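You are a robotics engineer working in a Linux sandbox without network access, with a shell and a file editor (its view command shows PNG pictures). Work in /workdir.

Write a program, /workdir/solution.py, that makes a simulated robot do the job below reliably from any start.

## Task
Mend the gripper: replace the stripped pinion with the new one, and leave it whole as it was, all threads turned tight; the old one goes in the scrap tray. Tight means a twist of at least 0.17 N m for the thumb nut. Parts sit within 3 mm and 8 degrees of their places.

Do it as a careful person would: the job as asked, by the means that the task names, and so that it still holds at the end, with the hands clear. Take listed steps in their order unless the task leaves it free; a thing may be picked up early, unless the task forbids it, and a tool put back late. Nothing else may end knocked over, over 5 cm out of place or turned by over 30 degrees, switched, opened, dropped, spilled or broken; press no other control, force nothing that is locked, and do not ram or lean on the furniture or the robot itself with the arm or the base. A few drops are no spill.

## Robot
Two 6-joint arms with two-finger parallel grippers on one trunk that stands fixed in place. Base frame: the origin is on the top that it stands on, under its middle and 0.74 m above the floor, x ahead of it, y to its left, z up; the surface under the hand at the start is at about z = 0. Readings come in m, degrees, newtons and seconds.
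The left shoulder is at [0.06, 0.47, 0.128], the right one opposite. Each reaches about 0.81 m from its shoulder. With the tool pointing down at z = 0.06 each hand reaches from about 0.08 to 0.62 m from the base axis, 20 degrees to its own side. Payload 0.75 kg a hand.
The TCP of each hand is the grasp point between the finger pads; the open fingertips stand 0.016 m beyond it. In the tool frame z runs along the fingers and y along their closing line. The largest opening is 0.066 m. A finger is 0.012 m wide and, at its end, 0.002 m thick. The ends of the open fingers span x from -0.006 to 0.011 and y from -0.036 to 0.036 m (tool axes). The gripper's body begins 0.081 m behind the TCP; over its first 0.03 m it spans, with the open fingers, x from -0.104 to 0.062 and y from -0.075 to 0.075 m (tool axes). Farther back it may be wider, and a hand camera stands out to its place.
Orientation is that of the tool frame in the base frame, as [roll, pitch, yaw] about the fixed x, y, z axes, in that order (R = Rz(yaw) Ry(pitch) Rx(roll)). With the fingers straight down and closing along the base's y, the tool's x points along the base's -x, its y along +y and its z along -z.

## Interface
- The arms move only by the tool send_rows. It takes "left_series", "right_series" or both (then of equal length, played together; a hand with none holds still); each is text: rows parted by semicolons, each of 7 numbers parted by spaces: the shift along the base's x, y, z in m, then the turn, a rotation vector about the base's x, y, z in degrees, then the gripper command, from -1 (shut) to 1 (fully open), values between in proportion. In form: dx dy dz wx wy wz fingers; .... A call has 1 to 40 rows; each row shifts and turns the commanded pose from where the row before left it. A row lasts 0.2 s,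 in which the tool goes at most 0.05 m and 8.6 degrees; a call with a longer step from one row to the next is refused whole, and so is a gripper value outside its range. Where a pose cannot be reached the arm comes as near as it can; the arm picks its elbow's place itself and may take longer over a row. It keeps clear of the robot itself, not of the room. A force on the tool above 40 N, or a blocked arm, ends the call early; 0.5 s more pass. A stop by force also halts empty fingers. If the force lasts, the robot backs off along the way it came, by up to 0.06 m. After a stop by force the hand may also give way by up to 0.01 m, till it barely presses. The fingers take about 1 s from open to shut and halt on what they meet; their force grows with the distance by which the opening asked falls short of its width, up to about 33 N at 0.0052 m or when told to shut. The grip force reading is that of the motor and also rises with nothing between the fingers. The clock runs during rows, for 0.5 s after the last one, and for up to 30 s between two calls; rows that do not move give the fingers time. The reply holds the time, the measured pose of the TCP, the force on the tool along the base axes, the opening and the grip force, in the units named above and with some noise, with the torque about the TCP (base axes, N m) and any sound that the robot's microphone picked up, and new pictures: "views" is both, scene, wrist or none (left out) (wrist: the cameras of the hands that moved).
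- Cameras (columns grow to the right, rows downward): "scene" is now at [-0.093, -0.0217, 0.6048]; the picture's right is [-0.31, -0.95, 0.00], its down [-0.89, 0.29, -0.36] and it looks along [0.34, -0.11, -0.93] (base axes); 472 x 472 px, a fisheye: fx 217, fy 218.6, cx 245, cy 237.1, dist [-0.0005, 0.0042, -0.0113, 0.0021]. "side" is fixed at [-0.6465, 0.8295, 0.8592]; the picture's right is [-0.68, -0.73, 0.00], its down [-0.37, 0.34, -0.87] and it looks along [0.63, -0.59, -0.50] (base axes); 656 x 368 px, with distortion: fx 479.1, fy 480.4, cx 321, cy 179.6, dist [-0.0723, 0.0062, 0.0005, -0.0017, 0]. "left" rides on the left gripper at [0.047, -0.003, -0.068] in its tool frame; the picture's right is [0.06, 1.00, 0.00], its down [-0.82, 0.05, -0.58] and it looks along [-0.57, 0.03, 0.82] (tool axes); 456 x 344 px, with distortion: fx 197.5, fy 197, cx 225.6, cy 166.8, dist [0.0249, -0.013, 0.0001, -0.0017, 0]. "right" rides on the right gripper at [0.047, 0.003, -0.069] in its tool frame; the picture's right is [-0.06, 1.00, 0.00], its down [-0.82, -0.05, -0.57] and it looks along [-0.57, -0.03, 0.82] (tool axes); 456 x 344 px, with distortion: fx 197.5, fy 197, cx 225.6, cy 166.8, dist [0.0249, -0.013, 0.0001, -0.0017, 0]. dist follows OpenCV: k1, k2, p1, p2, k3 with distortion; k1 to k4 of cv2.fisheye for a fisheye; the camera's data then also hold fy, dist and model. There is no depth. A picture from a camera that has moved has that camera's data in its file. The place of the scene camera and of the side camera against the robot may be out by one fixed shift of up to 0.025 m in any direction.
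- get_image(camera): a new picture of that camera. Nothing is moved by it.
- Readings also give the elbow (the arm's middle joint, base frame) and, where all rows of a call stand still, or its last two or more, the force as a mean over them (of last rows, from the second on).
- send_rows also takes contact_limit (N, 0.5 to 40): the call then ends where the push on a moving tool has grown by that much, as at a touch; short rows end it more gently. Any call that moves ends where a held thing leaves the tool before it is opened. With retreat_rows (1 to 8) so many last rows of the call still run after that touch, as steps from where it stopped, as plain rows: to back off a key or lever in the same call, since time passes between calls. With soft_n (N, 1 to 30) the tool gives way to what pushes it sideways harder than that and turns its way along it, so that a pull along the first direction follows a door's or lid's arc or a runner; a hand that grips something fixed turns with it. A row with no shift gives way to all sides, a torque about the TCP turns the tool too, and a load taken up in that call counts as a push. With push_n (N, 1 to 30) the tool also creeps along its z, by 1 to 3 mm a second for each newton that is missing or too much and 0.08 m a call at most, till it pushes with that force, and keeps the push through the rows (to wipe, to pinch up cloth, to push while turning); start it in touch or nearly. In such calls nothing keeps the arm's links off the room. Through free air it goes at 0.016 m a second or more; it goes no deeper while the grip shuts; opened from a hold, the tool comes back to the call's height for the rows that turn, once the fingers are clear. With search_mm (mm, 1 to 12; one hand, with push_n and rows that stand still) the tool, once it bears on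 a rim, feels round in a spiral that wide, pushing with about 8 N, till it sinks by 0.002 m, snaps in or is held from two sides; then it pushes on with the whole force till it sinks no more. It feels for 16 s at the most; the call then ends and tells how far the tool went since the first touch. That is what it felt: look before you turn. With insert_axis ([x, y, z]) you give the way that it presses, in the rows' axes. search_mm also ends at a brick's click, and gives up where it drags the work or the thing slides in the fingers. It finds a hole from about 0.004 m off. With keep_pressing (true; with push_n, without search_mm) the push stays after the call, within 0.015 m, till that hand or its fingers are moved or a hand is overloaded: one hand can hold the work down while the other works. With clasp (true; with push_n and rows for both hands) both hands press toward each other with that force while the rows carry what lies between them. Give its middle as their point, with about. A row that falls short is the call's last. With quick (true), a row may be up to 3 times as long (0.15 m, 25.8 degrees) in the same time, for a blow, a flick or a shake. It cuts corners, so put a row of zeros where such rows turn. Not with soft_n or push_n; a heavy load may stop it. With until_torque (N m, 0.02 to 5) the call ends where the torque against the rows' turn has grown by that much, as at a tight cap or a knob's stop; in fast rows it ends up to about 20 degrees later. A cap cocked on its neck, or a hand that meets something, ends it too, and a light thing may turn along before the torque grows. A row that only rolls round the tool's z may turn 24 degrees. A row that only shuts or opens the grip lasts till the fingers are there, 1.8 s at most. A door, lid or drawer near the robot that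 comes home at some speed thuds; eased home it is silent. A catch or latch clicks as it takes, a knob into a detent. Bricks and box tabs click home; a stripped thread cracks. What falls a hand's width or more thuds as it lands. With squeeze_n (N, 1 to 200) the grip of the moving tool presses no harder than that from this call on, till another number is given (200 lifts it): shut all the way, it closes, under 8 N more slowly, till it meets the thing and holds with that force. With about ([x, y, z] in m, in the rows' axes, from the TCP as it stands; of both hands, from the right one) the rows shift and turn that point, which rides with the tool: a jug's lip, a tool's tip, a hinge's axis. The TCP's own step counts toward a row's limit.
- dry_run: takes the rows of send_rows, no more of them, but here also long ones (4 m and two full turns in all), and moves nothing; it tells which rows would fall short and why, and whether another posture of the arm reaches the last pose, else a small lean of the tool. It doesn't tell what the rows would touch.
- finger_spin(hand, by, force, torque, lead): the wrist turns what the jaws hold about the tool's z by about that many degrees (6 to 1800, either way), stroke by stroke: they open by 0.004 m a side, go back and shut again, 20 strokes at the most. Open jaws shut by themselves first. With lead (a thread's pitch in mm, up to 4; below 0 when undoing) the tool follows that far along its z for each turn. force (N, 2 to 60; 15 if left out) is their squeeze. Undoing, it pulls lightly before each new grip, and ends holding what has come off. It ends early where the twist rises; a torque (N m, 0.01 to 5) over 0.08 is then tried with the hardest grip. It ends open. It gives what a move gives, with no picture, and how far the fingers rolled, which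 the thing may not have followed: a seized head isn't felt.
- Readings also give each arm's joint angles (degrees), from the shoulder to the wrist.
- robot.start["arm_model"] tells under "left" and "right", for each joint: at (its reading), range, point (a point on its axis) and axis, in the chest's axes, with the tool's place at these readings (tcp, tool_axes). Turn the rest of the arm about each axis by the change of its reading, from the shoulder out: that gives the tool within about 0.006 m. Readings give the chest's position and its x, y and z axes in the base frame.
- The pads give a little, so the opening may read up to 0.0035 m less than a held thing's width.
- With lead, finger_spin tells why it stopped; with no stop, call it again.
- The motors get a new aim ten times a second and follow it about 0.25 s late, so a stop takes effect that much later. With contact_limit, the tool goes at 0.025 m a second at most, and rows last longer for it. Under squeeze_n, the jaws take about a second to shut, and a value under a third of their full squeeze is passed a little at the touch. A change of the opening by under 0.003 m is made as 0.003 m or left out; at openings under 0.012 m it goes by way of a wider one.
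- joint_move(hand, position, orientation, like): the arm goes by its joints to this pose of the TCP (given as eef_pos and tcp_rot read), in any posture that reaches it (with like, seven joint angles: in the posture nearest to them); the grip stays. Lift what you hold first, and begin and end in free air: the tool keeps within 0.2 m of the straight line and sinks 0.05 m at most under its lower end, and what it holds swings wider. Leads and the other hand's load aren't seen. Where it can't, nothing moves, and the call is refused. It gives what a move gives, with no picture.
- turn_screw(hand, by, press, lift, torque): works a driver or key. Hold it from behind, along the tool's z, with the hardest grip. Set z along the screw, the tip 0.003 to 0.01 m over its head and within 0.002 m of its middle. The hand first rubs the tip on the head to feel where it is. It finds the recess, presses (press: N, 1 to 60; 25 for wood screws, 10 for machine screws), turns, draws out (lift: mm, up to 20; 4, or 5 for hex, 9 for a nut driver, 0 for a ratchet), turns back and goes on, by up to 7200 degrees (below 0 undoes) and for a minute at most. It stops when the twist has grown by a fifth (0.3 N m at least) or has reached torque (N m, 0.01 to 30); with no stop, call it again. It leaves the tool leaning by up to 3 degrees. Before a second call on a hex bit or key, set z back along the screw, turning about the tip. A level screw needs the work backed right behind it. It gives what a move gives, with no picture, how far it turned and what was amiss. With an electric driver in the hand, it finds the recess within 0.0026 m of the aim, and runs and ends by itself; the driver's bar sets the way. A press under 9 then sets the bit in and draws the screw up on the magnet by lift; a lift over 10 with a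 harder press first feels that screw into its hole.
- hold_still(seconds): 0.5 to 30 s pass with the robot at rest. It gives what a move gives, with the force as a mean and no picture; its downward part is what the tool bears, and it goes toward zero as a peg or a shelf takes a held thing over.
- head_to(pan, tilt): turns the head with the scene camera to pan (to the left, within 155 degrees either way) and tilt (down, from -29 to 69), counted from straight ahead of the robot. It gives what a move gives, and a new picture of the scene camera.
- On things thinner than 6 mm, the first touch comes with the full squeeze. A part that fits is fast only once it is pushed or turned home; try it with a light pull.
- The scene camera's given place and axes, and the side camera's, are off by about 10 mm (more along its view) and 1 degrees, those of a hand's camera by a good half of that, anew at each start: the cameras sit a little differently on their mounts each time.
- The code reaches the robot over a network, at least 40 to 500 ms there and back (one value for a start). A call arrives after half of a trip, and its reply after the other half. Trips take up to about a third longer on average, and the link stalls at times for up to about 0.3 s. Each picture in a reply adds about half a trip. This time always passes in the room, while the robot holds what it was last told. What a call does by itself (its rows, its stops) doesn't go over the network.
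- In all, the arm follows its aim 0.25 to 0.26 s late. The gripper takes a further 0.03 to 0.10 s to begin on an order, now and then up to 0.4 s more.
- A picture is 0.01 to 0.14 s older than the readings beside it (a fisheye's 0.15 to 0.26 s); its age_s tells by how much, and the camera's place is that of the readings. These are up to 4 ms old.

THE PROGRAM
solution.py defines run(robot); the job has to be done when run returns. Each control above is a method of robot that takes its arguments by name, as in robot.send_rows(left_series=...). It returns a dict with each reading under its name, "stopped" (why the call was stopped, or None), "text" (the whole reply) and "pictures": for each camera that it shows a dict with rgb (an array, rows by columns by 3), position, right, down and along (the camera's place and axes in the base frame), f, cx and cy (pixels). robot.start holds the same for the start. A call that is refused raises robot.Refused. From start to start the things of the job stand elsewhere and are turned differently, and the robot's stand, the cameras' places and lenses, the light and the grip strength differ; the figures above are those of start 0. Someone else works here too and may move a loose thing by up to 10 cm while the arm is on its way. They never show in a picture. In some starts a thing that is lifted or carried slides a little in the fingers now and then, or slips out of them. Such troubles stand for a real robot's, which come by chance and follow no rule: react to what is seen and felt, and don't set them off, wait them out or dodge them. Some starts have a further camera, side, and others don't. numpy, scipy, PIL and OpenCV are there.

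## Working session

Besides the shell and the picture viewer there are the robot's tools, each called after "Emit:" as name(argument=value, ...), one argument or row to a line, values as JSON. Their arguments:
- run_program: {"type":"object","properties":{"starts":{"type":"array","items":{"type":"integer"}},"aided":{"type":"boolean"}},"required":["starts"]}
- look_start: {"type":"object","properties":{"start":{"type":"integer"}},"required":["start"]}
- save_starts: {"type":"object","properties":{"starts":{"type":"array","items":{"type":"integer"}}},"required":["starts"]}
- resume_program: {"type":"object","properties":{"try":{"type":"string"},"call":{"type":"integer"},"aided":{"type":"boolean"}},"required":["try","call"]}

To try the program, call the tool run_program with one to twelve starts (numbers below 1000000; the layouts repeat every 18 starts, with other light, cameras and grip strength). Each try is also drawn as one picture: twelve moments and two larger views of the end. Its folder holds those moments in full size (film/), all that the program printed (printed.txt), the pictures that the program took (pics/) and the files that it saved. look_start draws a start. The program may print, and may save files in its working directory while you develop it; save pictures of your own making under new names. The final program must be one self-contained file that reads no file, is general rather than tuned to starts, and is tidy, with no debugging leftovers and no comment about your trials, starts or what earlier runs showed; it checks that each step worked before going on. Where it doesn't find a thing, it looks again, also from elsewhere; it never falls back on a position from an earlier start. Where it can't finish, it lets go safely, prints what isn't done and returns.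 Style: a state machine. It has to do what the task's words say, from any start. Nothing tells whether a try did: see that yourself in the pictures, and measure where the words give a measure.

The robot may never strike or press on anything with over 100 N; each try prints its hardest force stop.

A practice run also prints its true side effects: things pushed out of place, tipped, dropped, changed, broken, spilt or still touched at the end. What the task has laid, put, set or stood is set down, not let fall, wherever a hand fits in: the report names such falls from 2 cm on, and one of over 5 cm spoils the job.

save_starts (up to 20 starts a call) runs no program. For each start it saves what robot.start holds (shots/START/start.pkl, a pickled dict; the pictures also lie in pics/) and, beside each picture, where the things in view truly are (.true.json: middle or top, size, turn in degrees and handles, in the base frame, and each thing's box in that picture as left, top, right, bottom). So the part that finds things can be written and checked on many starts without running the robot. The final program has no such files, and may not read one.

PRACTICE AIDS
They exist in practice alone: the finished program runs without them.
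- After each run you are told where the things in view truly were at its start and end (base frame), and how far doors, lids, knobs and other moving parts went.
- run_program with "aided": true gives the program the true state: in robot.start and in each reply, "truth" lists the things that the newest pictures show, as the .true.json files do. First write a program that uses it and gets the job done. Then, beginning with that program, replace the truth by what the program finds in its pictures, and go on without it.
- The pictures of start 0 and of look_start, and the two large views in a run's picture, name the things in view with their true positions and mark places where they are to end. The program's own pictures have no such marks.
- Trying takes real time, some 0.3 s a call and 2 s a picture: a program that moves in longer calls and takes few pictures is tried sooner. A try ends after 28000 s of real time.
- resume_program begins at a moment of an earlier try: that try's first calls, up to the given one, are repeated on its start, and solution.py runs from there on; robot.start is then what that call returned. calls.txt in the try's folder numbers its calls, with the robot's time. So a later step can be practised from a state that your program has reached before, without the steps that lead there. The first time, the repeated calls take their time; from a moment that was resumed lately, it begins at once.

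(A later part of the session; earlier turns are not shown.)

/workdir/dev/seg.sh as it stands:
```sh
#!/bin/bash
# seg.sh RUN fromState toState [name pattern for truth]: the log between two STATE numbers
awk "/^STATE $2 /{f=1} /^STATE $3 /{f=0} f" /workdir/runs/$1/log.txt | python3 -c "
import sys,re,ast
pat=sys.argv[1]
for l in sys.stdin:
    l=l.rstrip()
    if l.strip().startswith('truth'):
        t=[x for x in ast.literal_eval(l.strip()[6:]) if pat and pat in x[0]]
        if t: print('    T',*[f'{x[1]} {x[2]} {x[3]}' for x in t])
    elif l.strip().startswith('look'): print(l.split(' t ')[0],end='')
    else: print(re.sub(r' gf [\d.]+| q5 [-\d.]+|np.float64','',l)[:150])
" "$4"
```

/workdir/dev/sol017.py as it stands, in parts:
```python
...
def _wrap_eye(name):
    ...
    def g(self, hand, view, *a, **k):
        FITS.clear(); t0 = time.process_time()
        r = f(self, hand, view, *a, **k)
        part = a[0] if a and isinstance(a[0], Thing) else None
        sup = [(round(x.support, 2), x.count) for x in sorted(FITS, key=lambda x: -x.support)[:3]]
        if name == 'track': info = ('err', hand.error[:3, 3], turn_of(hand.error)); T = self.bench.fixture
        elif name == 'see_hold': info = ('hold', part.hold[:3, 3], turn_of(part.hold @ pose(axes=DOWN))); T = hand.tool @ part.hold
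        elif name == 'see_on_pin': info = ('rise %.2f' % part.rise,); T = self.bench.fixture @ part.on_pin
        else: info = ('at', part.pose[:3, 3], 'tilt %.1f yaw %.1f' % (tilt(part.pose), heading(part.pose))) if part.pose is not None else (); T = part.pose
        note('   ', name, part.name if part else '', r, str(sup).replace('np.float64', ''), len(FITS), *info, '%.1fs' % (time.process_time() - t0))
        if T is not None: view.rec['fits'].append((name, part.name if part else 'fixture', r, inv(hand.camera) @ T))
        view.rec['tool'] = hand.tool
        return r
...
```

```bash
cd /workdir; dev/seg.sh 017_start104 27 28 new | head -120
```

```text
STATE 27 fit new pinion seat t 851.4 calls 415
    t 854.7 l p [170.2 262.9 138.8] r [-0.8 -0.3  1.2] gap 16.8 F [-1.9, 3.4, -3.9] tw -0.03
    t 857.0 l p [170.9 263.6 206.2] r [-0.6 -0.4  1.5] gap 16.8 F [-1.7, -0.4, -1.1] tw -0.01
    t 859.6 l p [161.7 136.4 199.5] r [ 0.6 -0.3 17.3] gap 16.8 F [0.5, 1.6, -2.4] tw -0.02
    t 862.0 l p [151.   32.3 204.2] r [ 0.2 -0.2 31. ] gap 16.8 F [-1.5, 8.7, -6.8] tw -0.01
    t 864.7 l p [144.1 -72.8 211. ] r [-6.9  1.5 44.3] gap 16.8 F [2.5, -13.9, 7.9] tw -0.00
    t 866.8 l p [143.7 -73.  187. ] r [-3.5  0.4 44.6] gap 16.8 F [-0.8, 9.7, -3.2] tw -0.01
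  look 72 left    T [144, -77, 168] 68.0 5
    track  True [((0.72), 958), ((0.45), 568), ((0.44), 580)] 7 err [ 3.05 -6.17 -3.76] [ 0.21 -2.46  3.22] 0.5s
    see_hold new pinion True [((0.67), 188)] 1 hold [ 1.53  0.19 25.82] [  0.38   0.52 170.4 ] 0.0s
    t 870.4 l p [142.9 -72.4 149.1] r [ 0.6 -0.4 43.5] gap 16.8 F [-2.8, 13.7, -7.8] tw -0.04
  look 73 left    T [139, -69, 134] 63.0 1
    track  True [((0.71), 825)] 1 err [ 3.15 -5.69 -3.94] [ 0.24 -2.6   3.06] 0.1s
    see_hold new pinion True [((0.71), 200)] 1 hold [ 1.51  0.25 25.95] [  0.63   0.75 170.47] 0.0s
    t 872.6 l p [143.9 -74.5 143.7] r [-0.3 -0.8 43.8] gap 16.8 F [2.2, -16.0, 1.0] tw -0.00
  look 74 left    T [140, -72, 129] 64.0 1
    track  True [((0.7), 785), ((0.41), 463), ((0.4), 448)] 3 err [ 3.23 -5.66 -4.19] [ 0.27 -2.54  2.94] 0.2s
    see_hold new pinion True [((0.7), 196)] 1 hold [ 1.54  0.24 26.03] [  0.99   0.7  170.53] 0.0s
    t 875.9 l p [143.  -71.9 150.1] r [-0.5 -0.6 43.6] gap 16.8 F [-2.2, 17.2, -8.1] tw 0.00
    t 878.8 l p [143.  -73.9 146.7] r [-0.1 -0.8 43.6] gap 16.8 F [2.7, -13.2, 4.2] tw 0.02
    t 881.6 l p [143.5 -72.6 146.4] r [-0.1 -0.8 43.5] gap 16.8 F [0.6, -6.6, 1.1] tw 0.02
    t 883.3 l p [143.4 -72.7 144.8] r [-0.1 -0.8 43.5] gap 16.8 F [0.7, -5.6, -3.0] tw -0.02
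    t 885.0 l p [143.4 -72.9 144.1] r [-0.3 -0.7 43.5] gap 16.8 F [3.6, -26.3, 5.8] tw 0.03
    t 887.0 l p [143.6 -72.9 141.5] r [-0.2 -0.8 43.6] gap 16.8 F [4.5, -25.0, 6.4] tw 0.03
  look 75 left    T [140, -71, 127] 64.0 1
    track  True [((0.71), 788)] 1 err [ 3.25 -5.92 -4.13] [ 0.2  -2.54  2.87] 0.1s
    see_hold new pinion True [((0.71), 202)] 1 hold [ 1.47  0.31 26.01] [  0.28   0.56 170.24] 0.0s
    t 889.2 l p [143.8 -72.8 147.1] r [-0.5 -0.9 43.5] gap 16.8 F [-0.2, 8.2, -2.6] tw -0.00
    t 890.9 l p [143.4 -72.5 147.9] r [-0.4 -0.8 43.5] gap 16.8 F [-4.5, 26.8, -8.1] tw 0.00
  look 76 left    T [140, -70, 133] 64.0 1
    track  True [((0.69), 797), ((0.41), 467), ((0.4), 458)] 3 err [ 3.39 -6.06 -4.21] [ 0.26 -2.5   2.98] 0.2s
    see_hold new pinion True [((0.72), 205)] 1 hold [ 1.59  0.25 25.64] [ -0.09   0.54 170.41] 0.0s
    t 893.5 l p [143.7 -73.6 155.7] r [-0.3 -0.3 43.6] gap 16.8 F [3.5, -19.4, 6.6] tw -0.01
  look 77 left    T [140, -71, 141] 64.0 2
    track  True [((0.71), 832)] 1 err [ 3.43 -5.83 -4.33] [ 0.31 -2.54  3.11] 0.1s
    see_hold new pinion True [((0.71), 202)] 1 hold [ 1.48  0.28 25.88] [ -0.08   0.53 170.31] 0.0s
    t 896.0 l p [143.2 -72.9 141.9] r [-0.1  0.1 43.3] gap 16.8 F [5.2, -28.0, 7.2] tw 0.00
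  look 78 left    T [139, -70, 127] 63.0 2
    track  True [((0.71), 798)] 1 err [ 3.17 -5.52 -4.18] [ 0.34 -2.6   2.95] 0.1s
    see_hold new pinion True [((0.73), 207)] 1 hold [ 1.53  0.3  25.93] [  0.26   0.59 170.21] 0.0s
    t 899.3 l p [143.3 -72.6 152. ] r [-0.8 -0.4 43.6] gap 16.8 F [2.0, -15.7, 7.2] tw 0.05
    t 902.2 l p [144.2 -71.9 146.6] r [-0.1 -0.5 43. ] gap 16.8 F [-2.9, 21.4, -8.3] tw 0.01
    t 904.9 l p [143.3 -73.2 146.7] r [-0.4 -0.4 43.5] gap 16.8 F [-0.2, 1.8, 0.3] tw -0.01
    t 906.7 l p [143.5 -74.2 144.9] r [-0.6 -0.4 43.2] gap 16.8 F [5.1, -26.9, 5.6] tw 0.01
    t 908.4 l p [143.4 -73.9 141.7] r [-0.5 -0.4 43.2] gap 16.8 F [5.8, -29.9, 7.0] tw 0.00
    t 910.2 l p [143.5 -73.5 141.2] r [-0.5 -0.4 43.2] gap 16.8 F [2.9, -16.5, 3.1] tw -0.02
    t 911.9 l p [143.6 -73.4 141.2] r [-0.7 -0.4 43.2] gap 16.8 F [4.9, -25.1, 9.2] tw -0.00
  look 79 left    T [140, -71, 126] 63.0 2
    track  True [((0.71), 796)] 1 err [ 3.33 -5.73 -4.27] [ 0.25 -2.64  2.95] 0.1s
    see_hold new pinion True [((0.68), 193)] 1 hold [ 1.6   0.27 25.87] [  0.35   0.55 170.43] 0.0s
    t 914.1 l p [143.2 -73.9 148.1] r [-1.1 -0.2 43.2] gap 16.8 F [-4.7, 21.8, -7.0] tw 0.01
    t 915.8 l p [143.4 -74.3 146. ] r [-0.7 -0.3 43.2] gap 16.8 F [-4.5, 27.6, -7.8] tw 0.04
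  look 80 left    T [140, -72, 132] 63.0 2
    track  True [((0.68), 776), ((0.39), 447), ((0.39), 436)] 3 err [ 3.43 -5.81 -3.89] [ 0.26 -2.52  2.96] 0.2s
    see_hold new pinion True [((0.75), 211)] 1 hold [ 1.62  0.23 25.71] [  0.25   0.54 170.48] 0.0s
    t 918.6 l p [144.7 -72.9 157.8] r [-0.3 -0.2 43.4] gap 16.8 F [-3.6, 22.9, -8.1] tw -0.02
  look 81 left    T [141, -70, 143] 64.0 2
    track  True [((0.7), 834), ((0.4), 490), ((0.4), 477)] 3 err [ 3.22 -5.8  -4.15] [ 0.29 -2.51  3.09] 0.2s
    see_hold new pinion True [((0.71), 201)] 1 hold [ 1.67  0.2  25.5 ] [ -0.05   0.51 170.61] 0.0s
    t 921.3 l p [145.  -73.7 141.2] r [-0.  -0.2 43.9] gap 16.8 F [5.3, -29.1, 9.9] tw 0.04
  look 82 left    T [141, -71, 126] 64.0 2
    track  True [((0.74), 821)] 1 err [ 3.29 -5.62 -4.31] [ 0.27 -2.57  2.99] 0.1s
    see_hold new pinion True [((0.7), 199)] 1 hold [ 1.58  0.27 25.85] [  0.14   0.5  170.34] 0.0s
    t 924.5 l p [144.7 -71.5 149.2] r [-0.2 -0.3 43.5] gap 16.8 F [-4.2, 21.2, -6.9] tw -0.01
    t 927.2 l p [145.6 -73.  143.2] r [-0.3 -0.2 43.6] gap 16.8 F [-2.9, 19.5, -7.6] tw -0.03
    t 930.0 l p [144.3 -73.1 146.1] r [-0.5 -0.3 43.4] gap 16.8 F [1.1, -8.0, 3.1] tw 0.03
    t 931.7 l p [144.6 -73.3 145.7] r [-0.6 -0.2 43.5] gap 16.8 F [0.1, -5.1, -3.1] tw 0.01
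    t 933.5 l p [144.8 -73.4 144.7] r [-0.6 -0.2 43.5] gap 16.8 F [4.1, -25.8, 6.2] tw 0.02
  look 83 left    T [141, -71, 130] 64.0 2
    track  True [((0.71), 807)] 1 err [ 3.33 -5.81 -4.28] [ 0.28 -2.59  2.95] 0.1s
    see_hold new pinion True [((0.74), 211)] 1 hold [ 1.64  0.24 25.68] [  0.21   0.72 170.4 ] 0.0s
    t 935.6 l p [144.7 -73.2 150.9] r [-0.8 -0.1 43.4] gap 16.8 F [-3.8, 21.8, -7.6] tw -0.00
  look 84 left    T [141, -71, 136] 64.0 2
    track  True [((0.69), 796), ((0.4), 463), ((0.4), 466)] 3 err [ 3.3  -5.9  -4.29] [ 0.33 -2.53  2.98] 0.2s
    see_hold new pinion True [((0.73), 209)] 1 hold [ 1.55  0.29 25.8 ] [  0.07   0.77 170.25] 0.0s
    t 938.1 l p [144.5 -71.3 159.7] r [-0.5 -0.4 43.4] gap 16.8 F [-2.6, 21.9, -7.9] tw -0.01
  look 85 left    T [140, -69, 145] 64.0 2
    track  True [((0.7), 863), ((0.41), 500), ((0.39), 469)] 3 err [ 2.91 -5.94 -4.13] [ 0.32 -2.52  3.07] 0.2s
    see_hold new pinion True [((0.7), 200)] 1 hold [ 1.56  0.28 25.7 ] [ -0.06   0.9  170.24] 0.0s
    t 940.9 l p [143.7 -72.  139.9] r [-0.1  0.1 43.5] gap 16.8 F [-1.4, 6.7, -6.2] tw -0.02
  look 86 left    T [140, -69, 125] 64.0 2
    track  True [((0.71), 794)] 1 err [ 3.13 -5.5  -3.94] [ 0.35 -2.61  2.86] 0.1s
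    see_hold new pinion True [((0.73), 209)] 1 hold [ 1.64  0.29 25.76] [  0.25   0.8  170.14] 0.0s
    t 944.0 l p [143.2 -71.6 150.3] r [-0.7 -0.4 43.1] gap 16.8 F [-4.4, 21.6, -7.5] tw 0.06
    t 946.8 l p [143.7 -71.3 143.7] r [-0.3 -0.4 43.1] gap 16.8 F [-1.9, 8.1, -4.6] tw 0.03
    t 949.5 l p [144.3 -71.1 144.6] r [-0.4 -0.6 43.5] gap 16.8 F [0.3, -3.4, 0.6] tw 0.02
    t 952.3 l p [143.4 -70.9 146.9] r [-0.5 -0.4 43.4] gap 16.8 F [-4.0, 19.6, -8.8] tw 0.03
    t 955.1 l p [143.9 -71.6 145. ] r [-0.5 -0.4 43.3] gap 16.8 F [-1.0, 2.9, -2.2] tw 0.05
    t 956.8 l p [144.1 -72.  144.7] r [-0.6 -0.3 42.9] gap 16.8 F [2.0, -13.0, -0.4] tw -0.04
    t 958.5 l p [144.1 -72.4 144.3] r [-0.7 -0.4 42.9] gap 16.8 F [4.3, -25.4, 5.6] tw -0.01
  look 87 left    T [141, -70, 129] 63.0 2
    track  True [((0.71), 801)] 1 err [ 3.24 -5.54 -4.36] [ 0.26 -2.57  2.91] 0.1s
    see_hold new pinion True [((0.74), 210)] 1 hold [ 1.52  0.29 25.87] [  0.09   0.82 170.2 ] 0.0s
    t 960.7 l p [144.3 -72.  152.2] r [-1.1 -0.3 42.9] gap 16.8 F [-5.5, 28.1, -7.7] tw -0.00
  look 88 left    T [141, -70, 138] 63.0 2
    track  True [((0.7), 818), ((0.4), 460), ((0.4), 464)] 3 err [ 3.32 -6.01 -3.98] [ 0.26 -2.53  3.05] 0.2s
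    see_hold new pinion True [((0.72), 205)] 1 hold [ 1.51  0.29 25.94] [  0.17   0.87 170.22] 0.0s
    t 963.2 l p [142.2 -71.9 160.2] r [-0.8 -0.2 43. ] gap 16.8 F [-3.9, 22.3, -9.1] tw 0.02
  look 89 left    T [138, -69, 145] 63.0 2
    track  True [((0.69), 847), ((0.41), 494), ((0.41), 500)] 3 err [ 3.16 -6.18 -3.87] [ 0.37 -2.54  3.1 ] 0.2s
    see_hold new pinion True [((0.65), 185)] 1 hold [ 1.62  0.26 25.75] [  0.34   0.89 170.27] 0.0s
    t 965.9 l p [143.2 -73.2 143.6] r [-0.4 -0.8 43.6] gap 16.8 F [3.5, -22.2, 5.5] tw 0.02
  look 90 left    T [140, -70, 128] 64.0 1
    track  True [((0.71), 799)] 1 err [ 3.23 -5.65 -4.22] [ 0.26 -2.55  2.89] 0.1s
    see_hold new pinion True [((0.71), 201)] 1 hold [ 1.49  0.31 25.96] [  0.15   0.84 170.08] 0.0s
    t 969.0 l p [142.2 -71.5 148.4] r [-0.6 -0.2 43.3] gap 16.8 F [0.1, -0.8, 1.0] tw -0.03
    t 971.8 l p [141.3 -71.9 144.4] r [-0.4 -0.4 42.9] gap 16.8 F [1.5, -10.8, 3.8] tw 0.08
    t 974.6 l p [141.5 -71.6 145.7] r [-0.4 -0.4 43.4] gap 16.8 F [0.7, -6.4, 3.4] tw 0.00
    t 977.3 l p [142.5 -71.8 145.6] r [-0.4 -0.5 43.3] gap 16.8 F [0.0, -3.3, 0.7] tw -0.01
    t 979.1 l p [142.8 -72.2 145.8] r [-0.6 -0.4 43.4] gap 16.8 F [1.0, -6.9, -1.7] tw -0.02
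    t 980.8 l p [142.5 -72.2 144. ] r [-0.6 -0.4 43.4] gap 16.8 F [3.0, -23.0, 5.8] tw 0.02
  look 91 left    T [139, -70, 129] 64.0 2
    track  True [((0.72), 819)] 1 err [ 3.53 -5.9  -4.  ] [ 0.23 -2.57  2.88] 0.1s
    see_hold new pinion True [((0.72), 205)] 1 hold [ 1.46  0.31 26.05] [  0.28   0.85 170.04] 0.0s
    t 983.0 l p [142.6 -72.2 146.5] r [-0.6 -0.3 43.3] gap 16.8 F [-1.2, -1.3, 2.5] tw 0.04
  look 92 left    T [139, -70, 132] 64.0 2
    track  True [((0.7), 810)] 1 err [ 3.18 -5.75 -3.89] [ 0.2  -2.57  2.98] 0.1s
    see_hold new pinion True [((0.69), 194)] 1 hold [ 1.45  0.33 26.05] [  0.27   0.83 169.92] 0.0s
    t 985.6 l p [143.4 -74.  158.4] r [-0.4 -0.6 43.1] gap 16.8 F [-3.0, 21.6, -9.7] tw -0.06
  look 93 left    T [140, -71, 143] 64.0 1
```

```bash
cd /workdir; grep -n "TROUBLE\|TEXT" runs/017_start1*/log.txt | cut -c1-220 | grep -v "nothing between\|The fingers" | head -60; cat runs/017_start100/printed.txt
```

```text
runs/017_start100/log.txt:571:TROUBLE scrap Trouble("the scrap tray isn't seen")
runs/017_start100/log.txt:927:      TEXT heard: thud
runs/017_start100/log.txt:928:TROUBLE fit Trouble('the right arm was stopped: stopped in row 8 (right hand): the held thing left the tool; the commanded pose is now the measured one')
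runs/017_start103/log.txt:584:TROUBLE scrap Trouble("the scrap tray isn't seen")
runs/017_start104/log.txt:791:TROUBLE fit Trouble("the new pinion doesn't go on")
runs/017_start104/log.txt:991:TROUBLE fit Trouble("the new pinion doesn't go on")
runs/017_start105/log.txt:810:TROUBLE fit Trouble("the new pinion doesn't go on")
runs/017_start105/log.txt:984:TROUBLE pick_up Trouble("the bridge plate isn't where it was")
runs/017_start106/log.txt:576:TROUBLE scrap Trouble("the scrap tray isn't seen")
runs/017_start107/log.txt:348:TROUBLE unscrew Trouble("the far thumb nut doesn't come off")
runs/017_start107/log.txt:613:TROUBLE unscrew Trouble("the near thumb nut isn't on its stud")
runs/017_start107/log.txt:814:TROUBLE pick_up Trouble("the near thumb nut isn't where it was")
runs/017_start107/log.txt:905:TROUBLE pick_up Trouble("the near thumb nut isn't where it was")
runs/017_start107/log.txt:960:TROUBLE pick_up Trouble("the near thumb nut isn't where it was")
runs/017_start107/log.txt:1099:TROUBLE pick_up Trouble("the near thumb nut isn't where it was")
runs/017_start107/log.txt:1227:TROUBLE pick_up Trouble("the near thumb nut isn't where it was")
runs/017_start107/log.txt:1355:TROUBLE pick_up Trouble("the near thumb nut isn't where it was")
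runs/017_start107/log.txt:1614:TROUBLE pick_up Trouble("the near thumb nut isn't found")
runs/017_start107/log.txt:1742:TROUBLE pick_up Trouble("the near thumb nut isn't where it was")
runs/017_start110/log.txt:627:TROUBLE pick_up Trouble("the new pinion isn't where it was")
runs/017_start110/log.txt:1037:TROUBLE pick_up Trouble("the far thumb nut isn't where it was")
runs/017_start110/log.txt:1807:TROUBLE tighten Trouble("the near thumb nut doesn't get tight")
runs/017_start111/log.txt:559:TROUBLE scrap Trouble("the scrap tray isn't seen")
scrap: the scrap tray isn't seen
fit: the right arm was stopped: stopped in row 8 (right hand): the held thing left the tool; the commanded pose is now the measured one
left 0 looks 177 calls 1084 real 2221 cpu 40
```

```bash
cd /workdir; sed -n 895,1010p runs/017_start100/log.txt | cut -c1-260 | sed 's/np.float64//g'
```

```text
    see_again bridge plate True [((0.95), 259)] 1 at [  24.72 -231.47   -1.28] tilt 2.6 yaw 0.6 0.0s
    t 1172.0 r p [  27.6 -232.8  104.7] r [-2.7 -0.2  0.4] gap 65.8 gf 0.1 F [0.2, 5.8, 0.7] tw -0.03 q5 97.2 
  look 110 right t 1172.0
    truth [('new pinio', [140, -70, 84], -168.0, 0), ('brass bus', [140, -70, 100], -103.0, 0), ('bridge pl', [25, -227, 4], -90.0, 0), ('thumb nut', [313, -388, 10], 7.0, 0), ('thumb nut', [326, -281, 10], 125.0, 0), ('stripped ', [187, -267, 14], 5.0, 0)]
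    see_again bridge plate True [((0.96), 260)] 1 at [  25.05 -230.87   -0.42] tilt 0.9 yaw 0.1 0.0s
    t 1173.8 r p [  27.6 -232.9  104.7] r [-2.7 -0.2  0.4] gap 53.6 gf 0.1 F [-0.4, 2.8, 0.2] tw -0.01 q5 97.2 
    t 1176.5 r p [  27.9 -229.7   60.5] r [-0.9 -0.7  0.2] gap 53.6 gf 0.0 F [0.7, 4.0, -3.7] tw 0.06 q5 98.0 
  look 111 right t 1176.5
    truth [('new pinio', [140, -70, 84], -168.0, 0), ('bridge pl', [25, -227, 4], -90.0, 0), ('thumb nut', [313, -388, 10], 7.0, 0), ('thumb nut', [326, -281, 10], 125.0, 0), ('stripped ', [187, -267, 14], 5.0, 0)]
    see_again bridge plate True [((0.95), 259)] 1 at [  24.97 -230.63   -0.48] tilt 1.2 yaw 0.2 0.0s
    t 1178.0 r p [  27.8 -229.7   60.6] r [-0.9 -0.7  0.3] gap 53.6 gf 0.0 F [-0.4, 3.4, -4.5] tw 0.05 q5 98.0 
    t 1180.7 r p [  26.6 -230.2   36.2] r [-0.8 -0.8 -0.1] gap 53.6 gf 0.0 F [-0.7, 6.4, 0.9] tw -0.05 q5 98.7 
  look 112 right t 1180.7
    truth [('new pinio', [140, -70, 84], -168.0, 0), ('bridge pl', [25, -227, 4], -90.0, 0), ('thumb nut', [313, -388, 10], 7.0, 0), ('thumb nut', [326, -281, 10], 125.0, 0), ('stripped ', [187, -267, 14], 5.0, 0)]
    see_again bridge plate True [((0.95), 260)] 1 at [  25.03 -230.48   -0.14] tilt 0.6 yaw 0.1 0.0s
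    t 1182.3 r p [  26.5 -230.4   36. ] r [-0.8 -0.8  0. ] gap 53.6 gf 0.0 F [-0.2, 5.7, 0.3] tw -0.04 q5 98.7 
    t 1184.5 r p [  27.7 -230.2   17.9] r [-0.2 -0.3  0.2] gap 53.6 gf 0.1 F [0.2, 7.6, 0.9] tw -0.00 q5 97.4 
  look 113 right t 1184.5
    truth [('new pinio', [140, -70, 84], -168.0, 0), ('bridge pl', [25, -227, 4], -90.0, 0), ('thumb nut', [313, -388, 10], 7.0, 0), ('thumb nut', [326, -281, 10], 125.0, 0), ('stripped ', [187, -267, 14], 5.0, 0)]
    see_again bridge plate True [((0.9), 248)] 1 at [  24.96 -230.52   -0.01] tilt 1.1 yaw 0.3 0.0s
    t 1186.5 r p [  27.8 -230.1   17.8] r [ 0.  -0.3  0.2] gap 39.1 gf 32.3 F [-1.0, 6.7, 2.9] tw -0.01 q5 97.4 
STATE 38 lift bridge plate seat t 1186.5 calls 618
    t 1188.2 r p [  28.6 -230.2   24.3] r [ 0.6 -0.4  0.3] gap 39.1 gf 32.7 F [-1.1, 1.0, -11.5] tw -0.07 q5 97.5 
    t 1189.8 r p [  28.8 -231.    27.6] r [ 0.5 -0.4  0.3] gap 39.1 gf 32.6 F [-1.1, -0.6, -11.9] tw -0.09 q5 97.5 
    t 1192.1 r p [  30.4 -232.2   47.9] r [ 1.  -0.7  0.3] gap 39.1 gf 33.4 F [1.7, -5.0, -2.3] tw 0.01 q5 97.7 
STATE 39 carry bridge plate seat t 1192.1 calls 621
  look 114 right t 1192.1
    truth [('new pinio', [140, -70, 84], -168.0, 0), ('bridge pl', [28, -229, 34], -90.0, 1), ('thumb nut', [313, -388, 10], 7.0, 0), ('thumb nut', [326, -281, 10], 125.0, 0), ('stripped ', [187, -267, 14], 5.0, 0)]
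    see_hold bridge plate True [((0.96), 236)] 1 hold [ 2.84 -0.01 17.55] [ 0.01 -0.41  0.18] 0.0s
STATE 40 fit bridge plate seat t 1192.1 calls 622
    t 1194.9 r p [  30.1 -232.6  127.7] r [ 0.9 -0.5  0.3] gap 39.1 gf 32.4 F [-0.2, -6.5, -4.6] tw 0.00 q5 97.8 
    t 1197.3 r p [  29.7 -231.5  204.9] r [ 1.1 -0.7  0.4] gap 0.0 gf 23.1 F [0.6, -2.8, -2.5] tw -0.05 q5 98.1 stopped in row 8 (right hand): the held thing left the tool; the commanded pose is now the measured one
      TEXT heard: thud
TROUBLE fit Trouble('the right arm was stopped: stopped in row 8 (right hand): the held thing left the tool; the commanded pose is now the measured one')
STATE 41 recover bridge plate seat t 1197.3 calls 624
    t 1198.8 r p [  29.7 -231.5  205. ] r [ 1.1 -0.7  0.4] gap 0.0 gf 23.8 F [-0.1, -1.5, -1.0] tw -0.02 q5 98.1 
    t 1200.8 r p [  29.7 -231.5  205. ] r [ 1.1 -0.7  0.4] gap 51.3 gf 0.1 F [0.2, -2.1, -1.8] tw -0.01 q5 98.1 
    t 1201.7 r p [  29.7 -231.5  205. ] r [ 1.1 -0.7  0.4] gap 51.3 gf 0.1 F [-0.5, 0.7, 3.5] tw -0.05 q5 98.1 
STATE 42 locate bridge plate seat t 1201.7 calls 627
STATE 43 pick_up bridge plate seat t 1201.7 calls 627
    t 1203.6 r p [  31.3 -232.   175.2] r [-1.  -0.1  0. ] gap 51.3 gf 0.1 F [0.2, 2.2, 1.3] tw 0.02 q5 97.2 
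    t 1205.0 r p [  31.3 -232.2  175.1] r [-1.1 -0.1  0. ] gap 66.1 gf 0.0 F [0.0, 6.7, 1.7] tw 0.03 q5 97.2 
  look 115 right t 1205.0
    truth [('new pinio', [140, -70, 84], -168.0, 0), ('brass bus', [140, -70, 100], -103.0, 0), ('bridge pl', [29, -228, 4], -91.0, 0), ('thumb nut', [313, -388, 10], 7.0, 0), ('thumb nut', [326, -281, 10], 125.0, 0), ('stripped ', [187, -267, 14], 5.0, 0)]
    spot bridge plate True [((0.97), 294), ((0.97), 293), ((0.97), 293)] 3 at [  28.91 -231.91   -0.3 ] tilt 1.0 yaw -0.2 0.2s
    t 1208.0 r p [  31.9 -232.5  105.1] r [-1.2  0.3 -0. ] gap 66.1 gf 0.1 F [-0.4, 2.7, -1.0] tw -0.00 q5 96.3 
  look 116 right t 1208.0
    truth [('new pinio', [140, -70, 84], -168.0, 0), ('brass bus', [140, -70, 100], -103.0, 0), ('bridge pl', [29, -228, 4], -91.0, 0), ('thumb nut', [313, -388, 10], 7.0, 0), ('thumb nut', [326, -281, 10], 125.0, 0), ('stripped ', [187, -267, 14], 5.0, 0)]
    see_again bridge plate True [((0.96), 260)] 1 at [  28.88 -231.84   -0.57] tilt 2.0 yaw -0.6 0.0s
    t 1209.7 r p [  31.9 -232.5  105.1] r [-1.2  0.2 -0.4] gap 53.9 gf 0.0 F [-0.5, 2.6, -0.1] tw -0.04 q5 96.7 
    t 1212.4 r p [  31.9 -229.    62.6] r [-1.8 -0.8 -0.9] gap 53.9 gf 0.0 F [0.1, 4.2, -1.3] tw -0.04 q5 98.4 
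  look 117 right t 1212.4
    truth [('new pinio', [140, -70, 84], -168.0, 0), ('bridge pl', [29, -228, 4], -91.0, 0), ('thumb nut', [313, -388, 10], 7.0, 0), ('thumb nut', [326, -281, 10], 125.0, 0), ('stripped ', [187, -267, 14], 5.0, 0)]
    see_again bridge plate True [((0.95), 259)] 1 at [  29.1  -231.44   -0.41] tilt 0.9 yaw -0.5 0.0s
    t 1214.0 r p [  32.  -229.2   62.5] r [-1.8 -0.9 -0.9] gap 53.9 gf 0.0 F [-1.0, 8.3, -0.9] tw 0.01 q5 98.4 
    t 1216.6 r p [  30.6 -231.1   34.1] r [-0.7 -0.9 -0.5] gap 53.9 gf 0.1 F [-0.3, 5.1, -3.1] tw -0.04 q5 98.5 
  look 118 right t 1216.6
    truth [('new pinio', [140, -70, 84], -168.0, 0), ('bridge pl', [29, -228, 4], -91.0, 0), ('thumb nut', [313, -388, 10], 7.0, 0), ('thumb nut', [326, -281, 10], 125.0, 0), ('stripped ', [187, -267, 14], 5.0, 0)]
    see_again bridge plate True [((0.96), 263)] 1 at [  29.18 -231.43   -0.31] tilt 0.8 yaw -0.5 0.0s
    t 1218.2 r p [  30.7 -231.3   34.1] r [-0.7 -0.9 -0.5] gap 53.9 gf 0.1 F [-0.4, 4.8, -3.5] tw -0.02 q5 98.5 
    t 1220.4 r p [  32.8 -230.2   17.5] r [-0.2 -0.5 -0.4] gap 53.9 gf 0.1 F [-0.3, 8.0, -1.4] tw -0.03 q5 97.2 
  look 119 right t 1220.4
    truth [('new pinio', [140, -70, 84], -168.0, 0), ('bridge pl', [29, -228, 4], -91.0, 0), ('thumb nut', [313, -388, 10], 7.0, 0), ('thumb nut', [326, -281, 10], 125.0, 0), ('stripped ', [187, -267, 14], 5.0, 0)]
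    see_again bridge plate True [((0.94), 259)] 1 at [  29.22 -231.16   -0.27] tilt 1.1 yaw -0.5 0.0s
    t 1223.4 r p [  32.1 -231.7   16.7] r [-0.1 -1.3 -1. ] gap 53.9 gf 0.0 F [0.4, 7.7, -2.4] tw -0.05 q5 99.5 
    t 1225.1 r p [  31.7 -231.9   16.7] r [-0.1 -1.3 -1. ] gap 39.1 gf 33.3 F [-1.4, 7.2, -0.3] tw -0.11 q5 99.7 
STATE 44 lift bridge plate seat t 1225.1 calls 643
    t 1226.7 r p [  31.6 -231.1   23.8] r [ 0.8 -1.1 -0.8] gap 39.1 gf 33.1 F [-1.3, 2.4, -9.8] tw -0.00 q5 99.2 
    t 1228.4 r p [  31.6 -232.3   27. ] r [ 0.5 -1.2 -0.8] gap 39.1 gf 32.6 F [-0.1, -0.7, -11.0] tw 0.03 q5 99.2 
    t 1230.7 r p [  31.5 -234.9   48.2] r [ 0.9 -1.  -0.8] gap 39.1 gf 33.2 F [2.6, -7.2, -4.4] tw -0.04 q5 99.1 
STATE 45 carry bridge plate seat t 1230.7 calls 646
  look 120 right t 1230.7
    truth [('new pinio', [140, -70, 84], -168.0, 0), ('bridge pl', [29, -231, 36], -91.0, 1), ('thumb nut', [313, -388, 10], 7.0, 0), ('thumb nut', [326, -281, 10], 125.0, 0), ('stripped ', [187, -267, 14], 5.0, 0)]
    see_hold bridge plate True [((0.95), 236)] 1 hold [ 3.01  0.01 16.51] [-0.13  0.69 -0.  ] 0.0s
STATE 46 fit bridge plate seat t 1230.7 calls 647
    t 1233.4 r p [  31.7 -235.   127.4] r [ 0.7 -1.1 -0.8] gap 39.1 gf 33.3 F [-1.0, 0.8, -1.5] tw -0.06 q5 99.3 
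    t 1235.9 r p [  31.8 -233.9  206.2] r [ 1.1 -0.9 -0.8] gap 39.1 gf 33.2 F [0.4, 2.2, -0.4] tw 0.01 q5 99.0 
    t 1238.2 r p [  86.8 -152.5  199.7] r [-0.5 -0.9  0. ] gap 39.1 gf 33.1 F [-0.1, -3.8, -6.3] tw 0.04 q5 86.6 
    t 1240.4 r p [142.7 -71.7 203.3] r [-0.4 -0.8 -0.1] gap 39.1 gf 33.1 F [0.0, -0.3, -1.3] tw 0.03 q5 79.9 
    t 1242.1 r p [140.5 -70.2 190.6] r [ 0.3 -0.6  0.4] gap 39.1 gf 33.2 F [3.4, 16.2, 5.1] tw -0.01 q5 79.6 
  look 121 right t 1242.1
    truth [('new pinio', [140, -70, 84], -168.0, 0), ('bridge pl', [139, -68, 178], -90.0, 0), ('thumb nut', [313, -388, 10], 7.0, 0), ('thumb nut', [326, -281, 10], 125.0, 0), ('stripped ', [187, -267, 14], 5.0, 0)]
    track  True [((0.71), 741)] 1 err [-0.65  0.1   0.31] [ 0.53 -0.71  1.61] 0.1s
    see_hold bridge plate True [((0.86), 214)] 1 hold [ 3.05 -0.04 16.55] [0.01 0.66 0.03] 0.0s
    t 1245.3 r p [142.5 -72.  155.9] r [-0.2 -0.7  0.5] gap 39.1 gf 32.6 F [2.8, 12.5, 4.6] tw 0.01 q5 79.3 
  look 122 right t 1245.3
    truth [('new pinio', [140, -70, 84], -168.0, 0), ('bridge pl', [140, -70, 144], -90.0, 0), ('thumb nut', [313, -388, 10], 7.0, 0), ('thumb nut', [326, -281, 10], 125.0, 0), ('stripped ', [187, -267, 14], 5.0, 0)]
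    track  True [((0.72), 700)] 1 err [-0.81  0.19  0.45] [ 0.53 -0.8   1.69] 0.1s
    see_hold bridge plate True [((0.85), 212)] 1 hold [ 3.05 -0.03 16.48] [0.02 0.75 0.03] 0.0s
    t 1247.7 r p [140.4 -71.2 146.6] r [-0.1 -0.6  0.1] gap 39.1 gf 33.0 F [0.7, 6.7, 1.2] tw 0.04 q5 79.9 
  look 123 right t 1247.7
    truth [('new pinio', [140, -70, 84], -168.0, 0), ('bridge pl', [139, -69, 134], -90.0, 0), ('thumb nut', [313, -388, 10], 7.0, 0), ('thumb nut', [326, -281, 10], 125.0, 0), ('stripped ', [187, -267, 14], 5.0, 0)]
    track  True [((0.71), 659)] 1 err [-0.71  0.36  0.22] [ 0.49 -0.72  1.68] 0.1s
    see_hold bridge plate True [((0.9), 223)] 1 hold [ 3.05 -0.04 16.5 ] [0.12 0.73 0.03] 0.0s
    t 1250.8 r p [144.  -72.3 144.5] r [ 0.2 -0.7  0.6] gap 39.1 gf 33.0 F [2.1, 11.5, 2.4] tw 0.01 q5 79.1 
    t 1253.4 r p [141.6 -72.1 145.8] r [ 0.  -0.7  0.2] gap 39.1 gf 33.3 F [1.2, 5.6, 0.0] tw 0.03 q5 79.9 
    t 1255.1 r p [141.3 -72.5 143.1] r [ 0.1 -0.7  0.1] gap 39.1 gf 33.1 F [0.9, 3.9, 5.9] tw 0.05 q5 79.9 
    t 1256.8 r p [141.3 -72.  141.6] r [ 0.2 -0.7  0.1] gap 39.1 gf 33.4 F [0.6, 4.4, 6.0] tw -0.02 q5 79.9 
    t 1258.4 r p [141.4 -72.4 137.9] r [ 0.1 -0.7  0.1] gap 39.1 gf 32.9 F [0.6, 4.1, 5.0] tw 0.00 q5 79.8 
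    t 1260.1 r p [141.8 -71.9 135.3] r [ 0.1 -0.7  0.1] gap 39.1 gf 32.4 F [0.7, 1.5, 5.5] tw -0.02 q5 79.8 
    t 1261.7 r p [141.6 -71.4 133.8] r [ 0.2 -0.7  0.1] gap 39.1 gf 33.0 F [0.6, 3.2, 6.1] tw 0.01 q5 79.8 
    t 1263.4 r p [141.8 -71.7 130.8] r [ 0.2 -0.7  0.1] gap 39.1 gf 33.0 F [1.2, 2.9, 5.6] tw -0.01 q5 79.8 
    t 1265.1 r p [141.5 -72.2 127.7] r [ 0.2 -0.7  0.1] gap 39.1 gf 33.3 F [0.6, 3.8, 6.5] tw 0.02 q5 79.8 
    t 1266.8 r p [141.6 -72.5 124.4] r [ 0.3 -0.7  0.1] gap 39.1 gf 33.1 F [0.5, 4.4, 5.1] tw 0.00 q5 79.8 
    t 1268.4 r p [141.6 -72.4 122.9] r [ 0.2 -0.7  0.1] gap 39.1 gf 33.1 F [0.2, 4.1, 10.8] tw 0.01 q5 79.8 
    t 1270.1 r p [141.6 -72.4 122.9] r [ 0.4 -0.7  0.1] gap 39.1 gf 32.6 F [2.4, 9.2, 17.2] tw 0.00 q5 79.8 
  look 124 right t 1270.1
    truth [('new pinio', [140, -70, 84], -168.0, 0), ('bridge pl', [140, -70, 110], -90.0, 0), ('thumb nut', [313, -388, 10], 7.0, 0), ('thumb nut', [326, -281, 10], 125.0, 0), ('stripped ', [187, -267, 14], 5.0, 0)]
    track  True [((0.7), 542)] 1 err [-0.78  0.5   0.08] [ 0.46 -0.71  1.74] 0.1s
    see_hold bridge plate True [((0.84), 209)] 1 hold [ 3.02 -0.04 16.46] [-0.27  0.62  0.01] 0.0s
STATE 47 release bridge plate seat t 1270.1 calls 670
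    t 1271.9 r p [141.5 -72.4 122.9] r [ 0.4 -0.8  0.1] gap 39.1 gf 32.8 F [1.8, 4.8, -2.4] tw -0.01 q5 79.9 
    t 1273.8 r p [141.7 -72.6 123.1] r [ 0.4 -0.8  0.1] gap 52.2 gf 0.0 F [-0.9, -3.9, -2.5] tw 0.01 q5 79.9 
    t 1276.4 r p [141.3 -73.9 148.1] r [ 0.8 -0.9  0.1] gap 52.2 gf 0.2 F [-1.9, -6.2, -5.5] tw -0.01 q5 79.9 
  look 125 right t 1276.4
    truth [('new pinio', [140, -70, 84], -168.0, 0), ('bridge pl', [139, -70, 110], -90.0, 0), ('thumb nut', [313, -388, 10], 7.0, 0), ('thumb nut', [326, -281, 10], 125.0, 0), ('stripped ', [187, -267, 14], 5.0, 0)]
```

```bash
cd /workdir; sed -n 520,600p runs/017_start100/log.txt | grep -v truth | cut -c1-200 | sed 's/np.float64//g'
```

```text
    track  True [((0.63), 1066), ((0.42), 658), ((0.38), 690)] 3 err [-0.72 -0.12  0.32] [ 0.53 -0.9   1.71] 0.3s
    t 745.9 r p [141.8 -71.9 118. ] r [ -0.2   0.  -39.8] gap 31.6 gf 0.1 F [1.3, 3.4, 0.6] tw 0.01 q5 119.0 
  look 59 right t 745.9
    track  True [((0.6), 911), ((0.37), 499), ((0.31), 482)] 3 err [-0.97  0.11  0.24] [ 0.62 -1.02  1.9 ] 0.3s
    t 748.7 r p [139.6 -72.4 100.4] r [  0.1   0.1 -40.1] gap 31.6 gf 0.1 F [-0.8, 2.0, -1.8] tw 0.02 q5 119.6 
  look 60 right t 748.7
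    track  True [((0.59), 787), ((0.36), 429), ((0.31), 400)] 3 err [-0.96 -0.12  0.01] [ 0.82 -1.01  1.92] 0.2s
    t 751.9 r p [141.4 -73.9  99.3] r [ -0.3  -0.  -40.1] gap 31.6 gf 0.0 F [0.5, 1.7, 0.1] tw -0.02 q5 119.5 
    t 754.6 r p [139.6 -73.1 101. ] r [  0.2   0.  -40.2] gap 31.6 gf 0.1 F [-0.2, 1.3, -0.9] tw -0.03 q5 119.9 
    t 757.2 r p [141.1 -73.2 100.6] r [  0.4  -0.1 -39.7] gap 31.6 gf 0.1 F [-0.2, -2.6, -0.9] tw 0.01 q5 119.2 
    t 758.9 r p [140.8 -73.1 100.8] r [  0.3  -0.  -39.8] gap 16.8 gf 33.4 F [-0.6, -3.5, -0.7] tw 0.00 q5 119.3 
STATE 21 lift stripped pinion tray t 758.9 calls 372
    t 760.6 r p [140.5 -73.9 106.8] r [  0.3  -0.  -40.2] gap 16.8 gf 33.5 F [0.4, 2.7, -8.1] tw 0.01 q5 119.8 
    t 762.2 r p [140.5 -73.6 111.3] r [  0.3  -0.  -40.2] gap 16.8 gf 33.2 F [-0.7, 0.8, -10.4] tw -0.01 q5 119.8 
    t 763.9 r p [140.5 -73.5 116.3] r [  0.4   0.  -40.2] gap 16.8 gf 33.1 F [0.6, 3.7, -10.8] tw 0.05 q5 119.8 
    t 765.6 r p [140.6 -73.5 121.8] r [  0.2   0.  -40.2] gap 16.8 gf 32.9 F [-0.2, 0.6, -10.2] tw -0.01 q5 119.8 
    t 767.2 r p [140.3 -73.5 126.9] r [  0.2   0.  -40.2] gap 16.8 gf 32.7 F [0.7, -0.1, -9.2] tw 0.05 q5 119.8 
    t 768.9 r p [140.3 -73.6 132.4] r [  0.2  -0.1 -40.2] gap 16.8 gf 32.9 F [-0.6, -1.4, -9.3] tw 0.01 q5 119.8 
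    t 770.6 r p [140.5 -73.6 137.6] r [  0.2   0.  -40.2] gap 16.8 gf 32.7 F [-0.6, 1.6, -10.3] tw 0.02 q5 119.8 
    t 772.2 r p [140.4 -73.9 143.8] r [  0.1  -0.  -40.2] gap 16.8 gf 33.5 F [-1.2, -1.5, -9.5] tw 0.01 q5 119.8 
    t 773.9 r p [140.2 -74.7 149.5] r [  0.1  -0.  -40.1] gap 16.8 gf 32.6 F [-1.2, -0.6, -10.0] tw -0.02 q5 119.8 
    t 776.2 r p [140.3 -76.5 170.6] r [  0.1  -0.  -40.3] gap 16.8 gf 33.0 F [-0.3, -5.0, -3.6] tw -0.01 q5 120.0 
STATE 22 carry stripped pinion tray t 776.2 calls 382
  look 61 right t 776.2
    track  True [((0.69), 691), ((0.46), 431), ((0.44), 433)] 3 err [-0.91 -0.11  0.22] [ 0.56 -0.92  1.77] 0.2s
    see_hold stripped pinion True [((0.5), 144), ((0.5), 143)] 2 hold [ 1.68 -0.16 28.38] [ -0.67   1.75 -39.81] 0.0s
STATE 23 scrap stripped pinion tray t 776.2 calls 383
    t 778.7 r p [139.7 -75.1 204.2] r [ -0.3  -0.2 -40.3] gap 16.8 gf 33.2 F [-0.3, -5.0, -5.7] tw 0.01 q5 120.1 
  look 62 scene
    t 782.9 r p [ 165.9 -181.8  208.2] r [ 1.4 -0.8 -2.3] gap 16.8 gf 32.9 F [0.8, 1.3, -0.8] tw 0.01 q5 73.5 
    t 785.3 r p [ 187.8 -276.3  206. ] r [ 0.7 -1.4 29.9] gap 16.8 gf 33.3 F [-1.0, 0.4, 1.5] tw -0.01 q5 28.2 
    t 788.2 r p [ 190.8 -274.9  109.2] r [-0.  -1.  30.7] gap 16.8 gf 32.4 F [3.8, 6.5, 3.6] tw 0.02 q5 27.4 
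  look 63 right t 788.2
    see_again scrap tray False [((0.37), 87)] 1 at [ 188.98 -275.55    0.  ] tilt 0.0 yaw 106.7 0.0s
  look 64 scene
    t 791.6 r p [ 186.  -271.1  115. ] r [ 1.1 -2.7 29.8] gap 16.8 gf 33.1 F [1.5, 0.8, 3.2] tw -0.03 q5 30.1 
  look 65 right t 791.6
    see_again scrap tray False [((0.29), 68)] 1 at [ 185.84 -272.64    0.  ] tilt 0.0 yaw 92.4 0.0s
  look 66 scene
  look 67 right t 791.6
    see_again scrap tray False [((0.24), 57)] 1 at [ 185.68 -272.16    0.  ] tilt 0.0 yaw 92.6 0.0s
  look 68 scene
  look 69 right t 791.6
    see_again scrap tray False [((0.23), 54)] 1 at [ 185.69 -272.22    0.  ] tilt 0.0 yaw 91.4 0.0s
TROUBLE scrap Trouble("the scrap tray isn't seen")
STATE 24 recover stripped pinion tray t 791.6 calls 396
    t 796.9 r p [ 185.5 -271.   114.6] r [ 1.3 -2.6 29.9] gap 16.8 gf 32.8 F [-1.6, -3.2, -0.5] tw -0.02 q5 30.0 
    t 798.6 r p [ 185.4 -271.4  119.3] r [ 1.  -2.2 30.3] gap 16.8 gf 33.2 F [0.0, 0.0, -9.7] tw 0.02 q5 29.4 
    t 800.3 r p [ 185.1 -272.4  126.1] r [ 1.  -2.2 30.3] gap 16.8 gf 32.7 F [0.8, 0.2, -9.9] tw -0.01 q5 29.4 
    t 801.9 r p [ 184.8 -272.4  131.8] r [ 0.8 -2.2 30.2] gap 16.8 gf 32.7 F [0.0, 0.2, -10.9] tw 0.02 q5 29.5 
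    t 803.6 r p [ 184.9 -272.2  137.5] r [ 0.8 -2.2 30.2] gap 16.8 gf 32.8 F [0.8, 1.4, -9.6] tw -0.00 q5 29.5 
    t 807.5 r p [ 184.3 -273.6  204.7] r [ 0.8 -1.8 30.3] gap 16.8 gf 32.6 F [-1.6, -5.3, -6.2] tw 0.03 q5 29.0 
    t 808.4 r p [ 184.3 -273.5  204.7] r [ 0.8 -1.8 30.3] gap 16.8 gf 32.7 F [1.0, 0.7, 4.7] tw 0.00 q5 29.0 
STATE 25 carry stripped pinion tray t 808.4 calls 403
  look 70 right t 808.4
    see_hold stripped pinion False [((0.4), 113), ((0.4), 113)] 2 hold [ 1.68 -0.16 28.38] [ -0.67   1.75 -39.81] 0.0s
STATE 26 scrap stripped pinion tray t 808.4 calls 404
    t 810.3 r p [ 184.1 -273.8  204.5] r [ 0.8 -1.7 30.3] gap 16.8 gf 33.0 F [-0.5, -3.0, 0.8] tw 0.02 q5 29.0 
  look 71 scene
    t 814.7 r p [ 190.5 -277.3  108.4] r [-0.5 -1.2 30.2] gap 16.8 gf 32.9 F [4.3, 4.7, 0.9] tw 0.07 q5 28.1 
  look 72 right t 814.7
    see_again scrap tray True [((0.54), 128)] 1 at [ 186.41 -271.01    0.61] tilt 5.9 yaw 104.6 0.0s
    t 817.0 r p [ 185.1 -269.9   77.5] r [ 0.6 -1.6 30.3] gap 16.8 gf 33.3 F [2.0, 5.0, 0.3] tw 0.02 q5 29.6 
  look 73 right t 817.0
    see_hold stripped pinion True [((0.49), 143), ((0.44), 125)] 2 hold [ 1.21 -0.28 27.26] [  1.61  -2.29 -41.12] 0.0s
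    t 820.0 r p [ 190.  -270.8   45.3] r [ 0.  3. 29.] gap 16.8 gf 32.9 F [-0.9, -1.6, -4.3] tw -0.05 q5 25.6 
    t 821.7 r p [ 189.7 -270.8   42.3] r [-0.1  2.9 29.1] gap 16.8 gf 32.8 F [0.1, 0.9, 5.3] tw -0.04 q5 25.7 
    t 823.3 r p [ 189.2 -270.5   39.6] r [-0.1  2.9 29.1] gap 16.8 gf 33.2 F [2.2, 1.4, 6.9] tw 0.06 q5 25.8 
    t 825.0 r p [ 188.8 -270.3   36.3] r [-0.1  2.9 29.1] gap 16.8 gf 33.3 F [2.2, 1.0, 7.9] tw 0.06 q5 25.9 
    t 826.7 r p [ 188.8 -270.    34.1] r [-0.2  2.9 29.1] gap 16.8 gf 33.3 F [0.9, 2.0, 7.2] tw 0.06 q5 25.9 
    t 828.3 r p [ 188.8 -269.6   32.3] r [-0.   2.8 29.1] gap 16.8 gf 33.0 F [-0.5, 1.3, 14.4] tw 0.04 q5 25.9 
```

```bash
cd /workdir; grep -c "left the tool" runs/*/log.txt runs/*/printed.txt 2>/dev/null | grep -v ":0"; cat dev/lib.py; OPENBLAS_NUM_THREADS=1 python3 dev/ov.py 017_start100 3 1 0 63 65 72 62 64 71
```

```text
runs/008_start13/log.txt:1
runs/016_start7/log.txt:2
runs/017_start100/log.txt:2
runs/016_start7/printed.txt:1
runs/017_start100/printed.txt:1
import sys,glob,pickle,os
sys.path.insert(0,'/workdir/dev')
for f in sorted(glob.glob('/workdir/src/*.py')): exec(compile(open(f).read(),f,'exec'))
from lv import load,grid,show
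from models0 import draw
from bundle import bundle
np.set_printoptions(precision=2,suppress=True,linewidth=200)
def toolof(r): return pose(r['reading'][:3,3]+r['error'][:3,3], r['error'][:3,:3]@r['reading'][:3,:3])
def screens_of(r): return [(fingers_bulk(r['gap']),inv(r['mount']),1.0)]
def crop_at(im,v,T,sc,half=45,pt=(0,0,10)):
    u=v.project(apply(T,[pt]))[0]; c=((v.size-1-u)*sc).astype(int); h=int(half*sc)
    im=cv2.copyMakeBorder(im,h,h,h,h,cv2.BORDER_CONSTANT); c=np.clip(c,0,v.size*sc).astype(int)
    return im[c[1]:c[1]+2*h,c[0]:c[0]+2*h]
```

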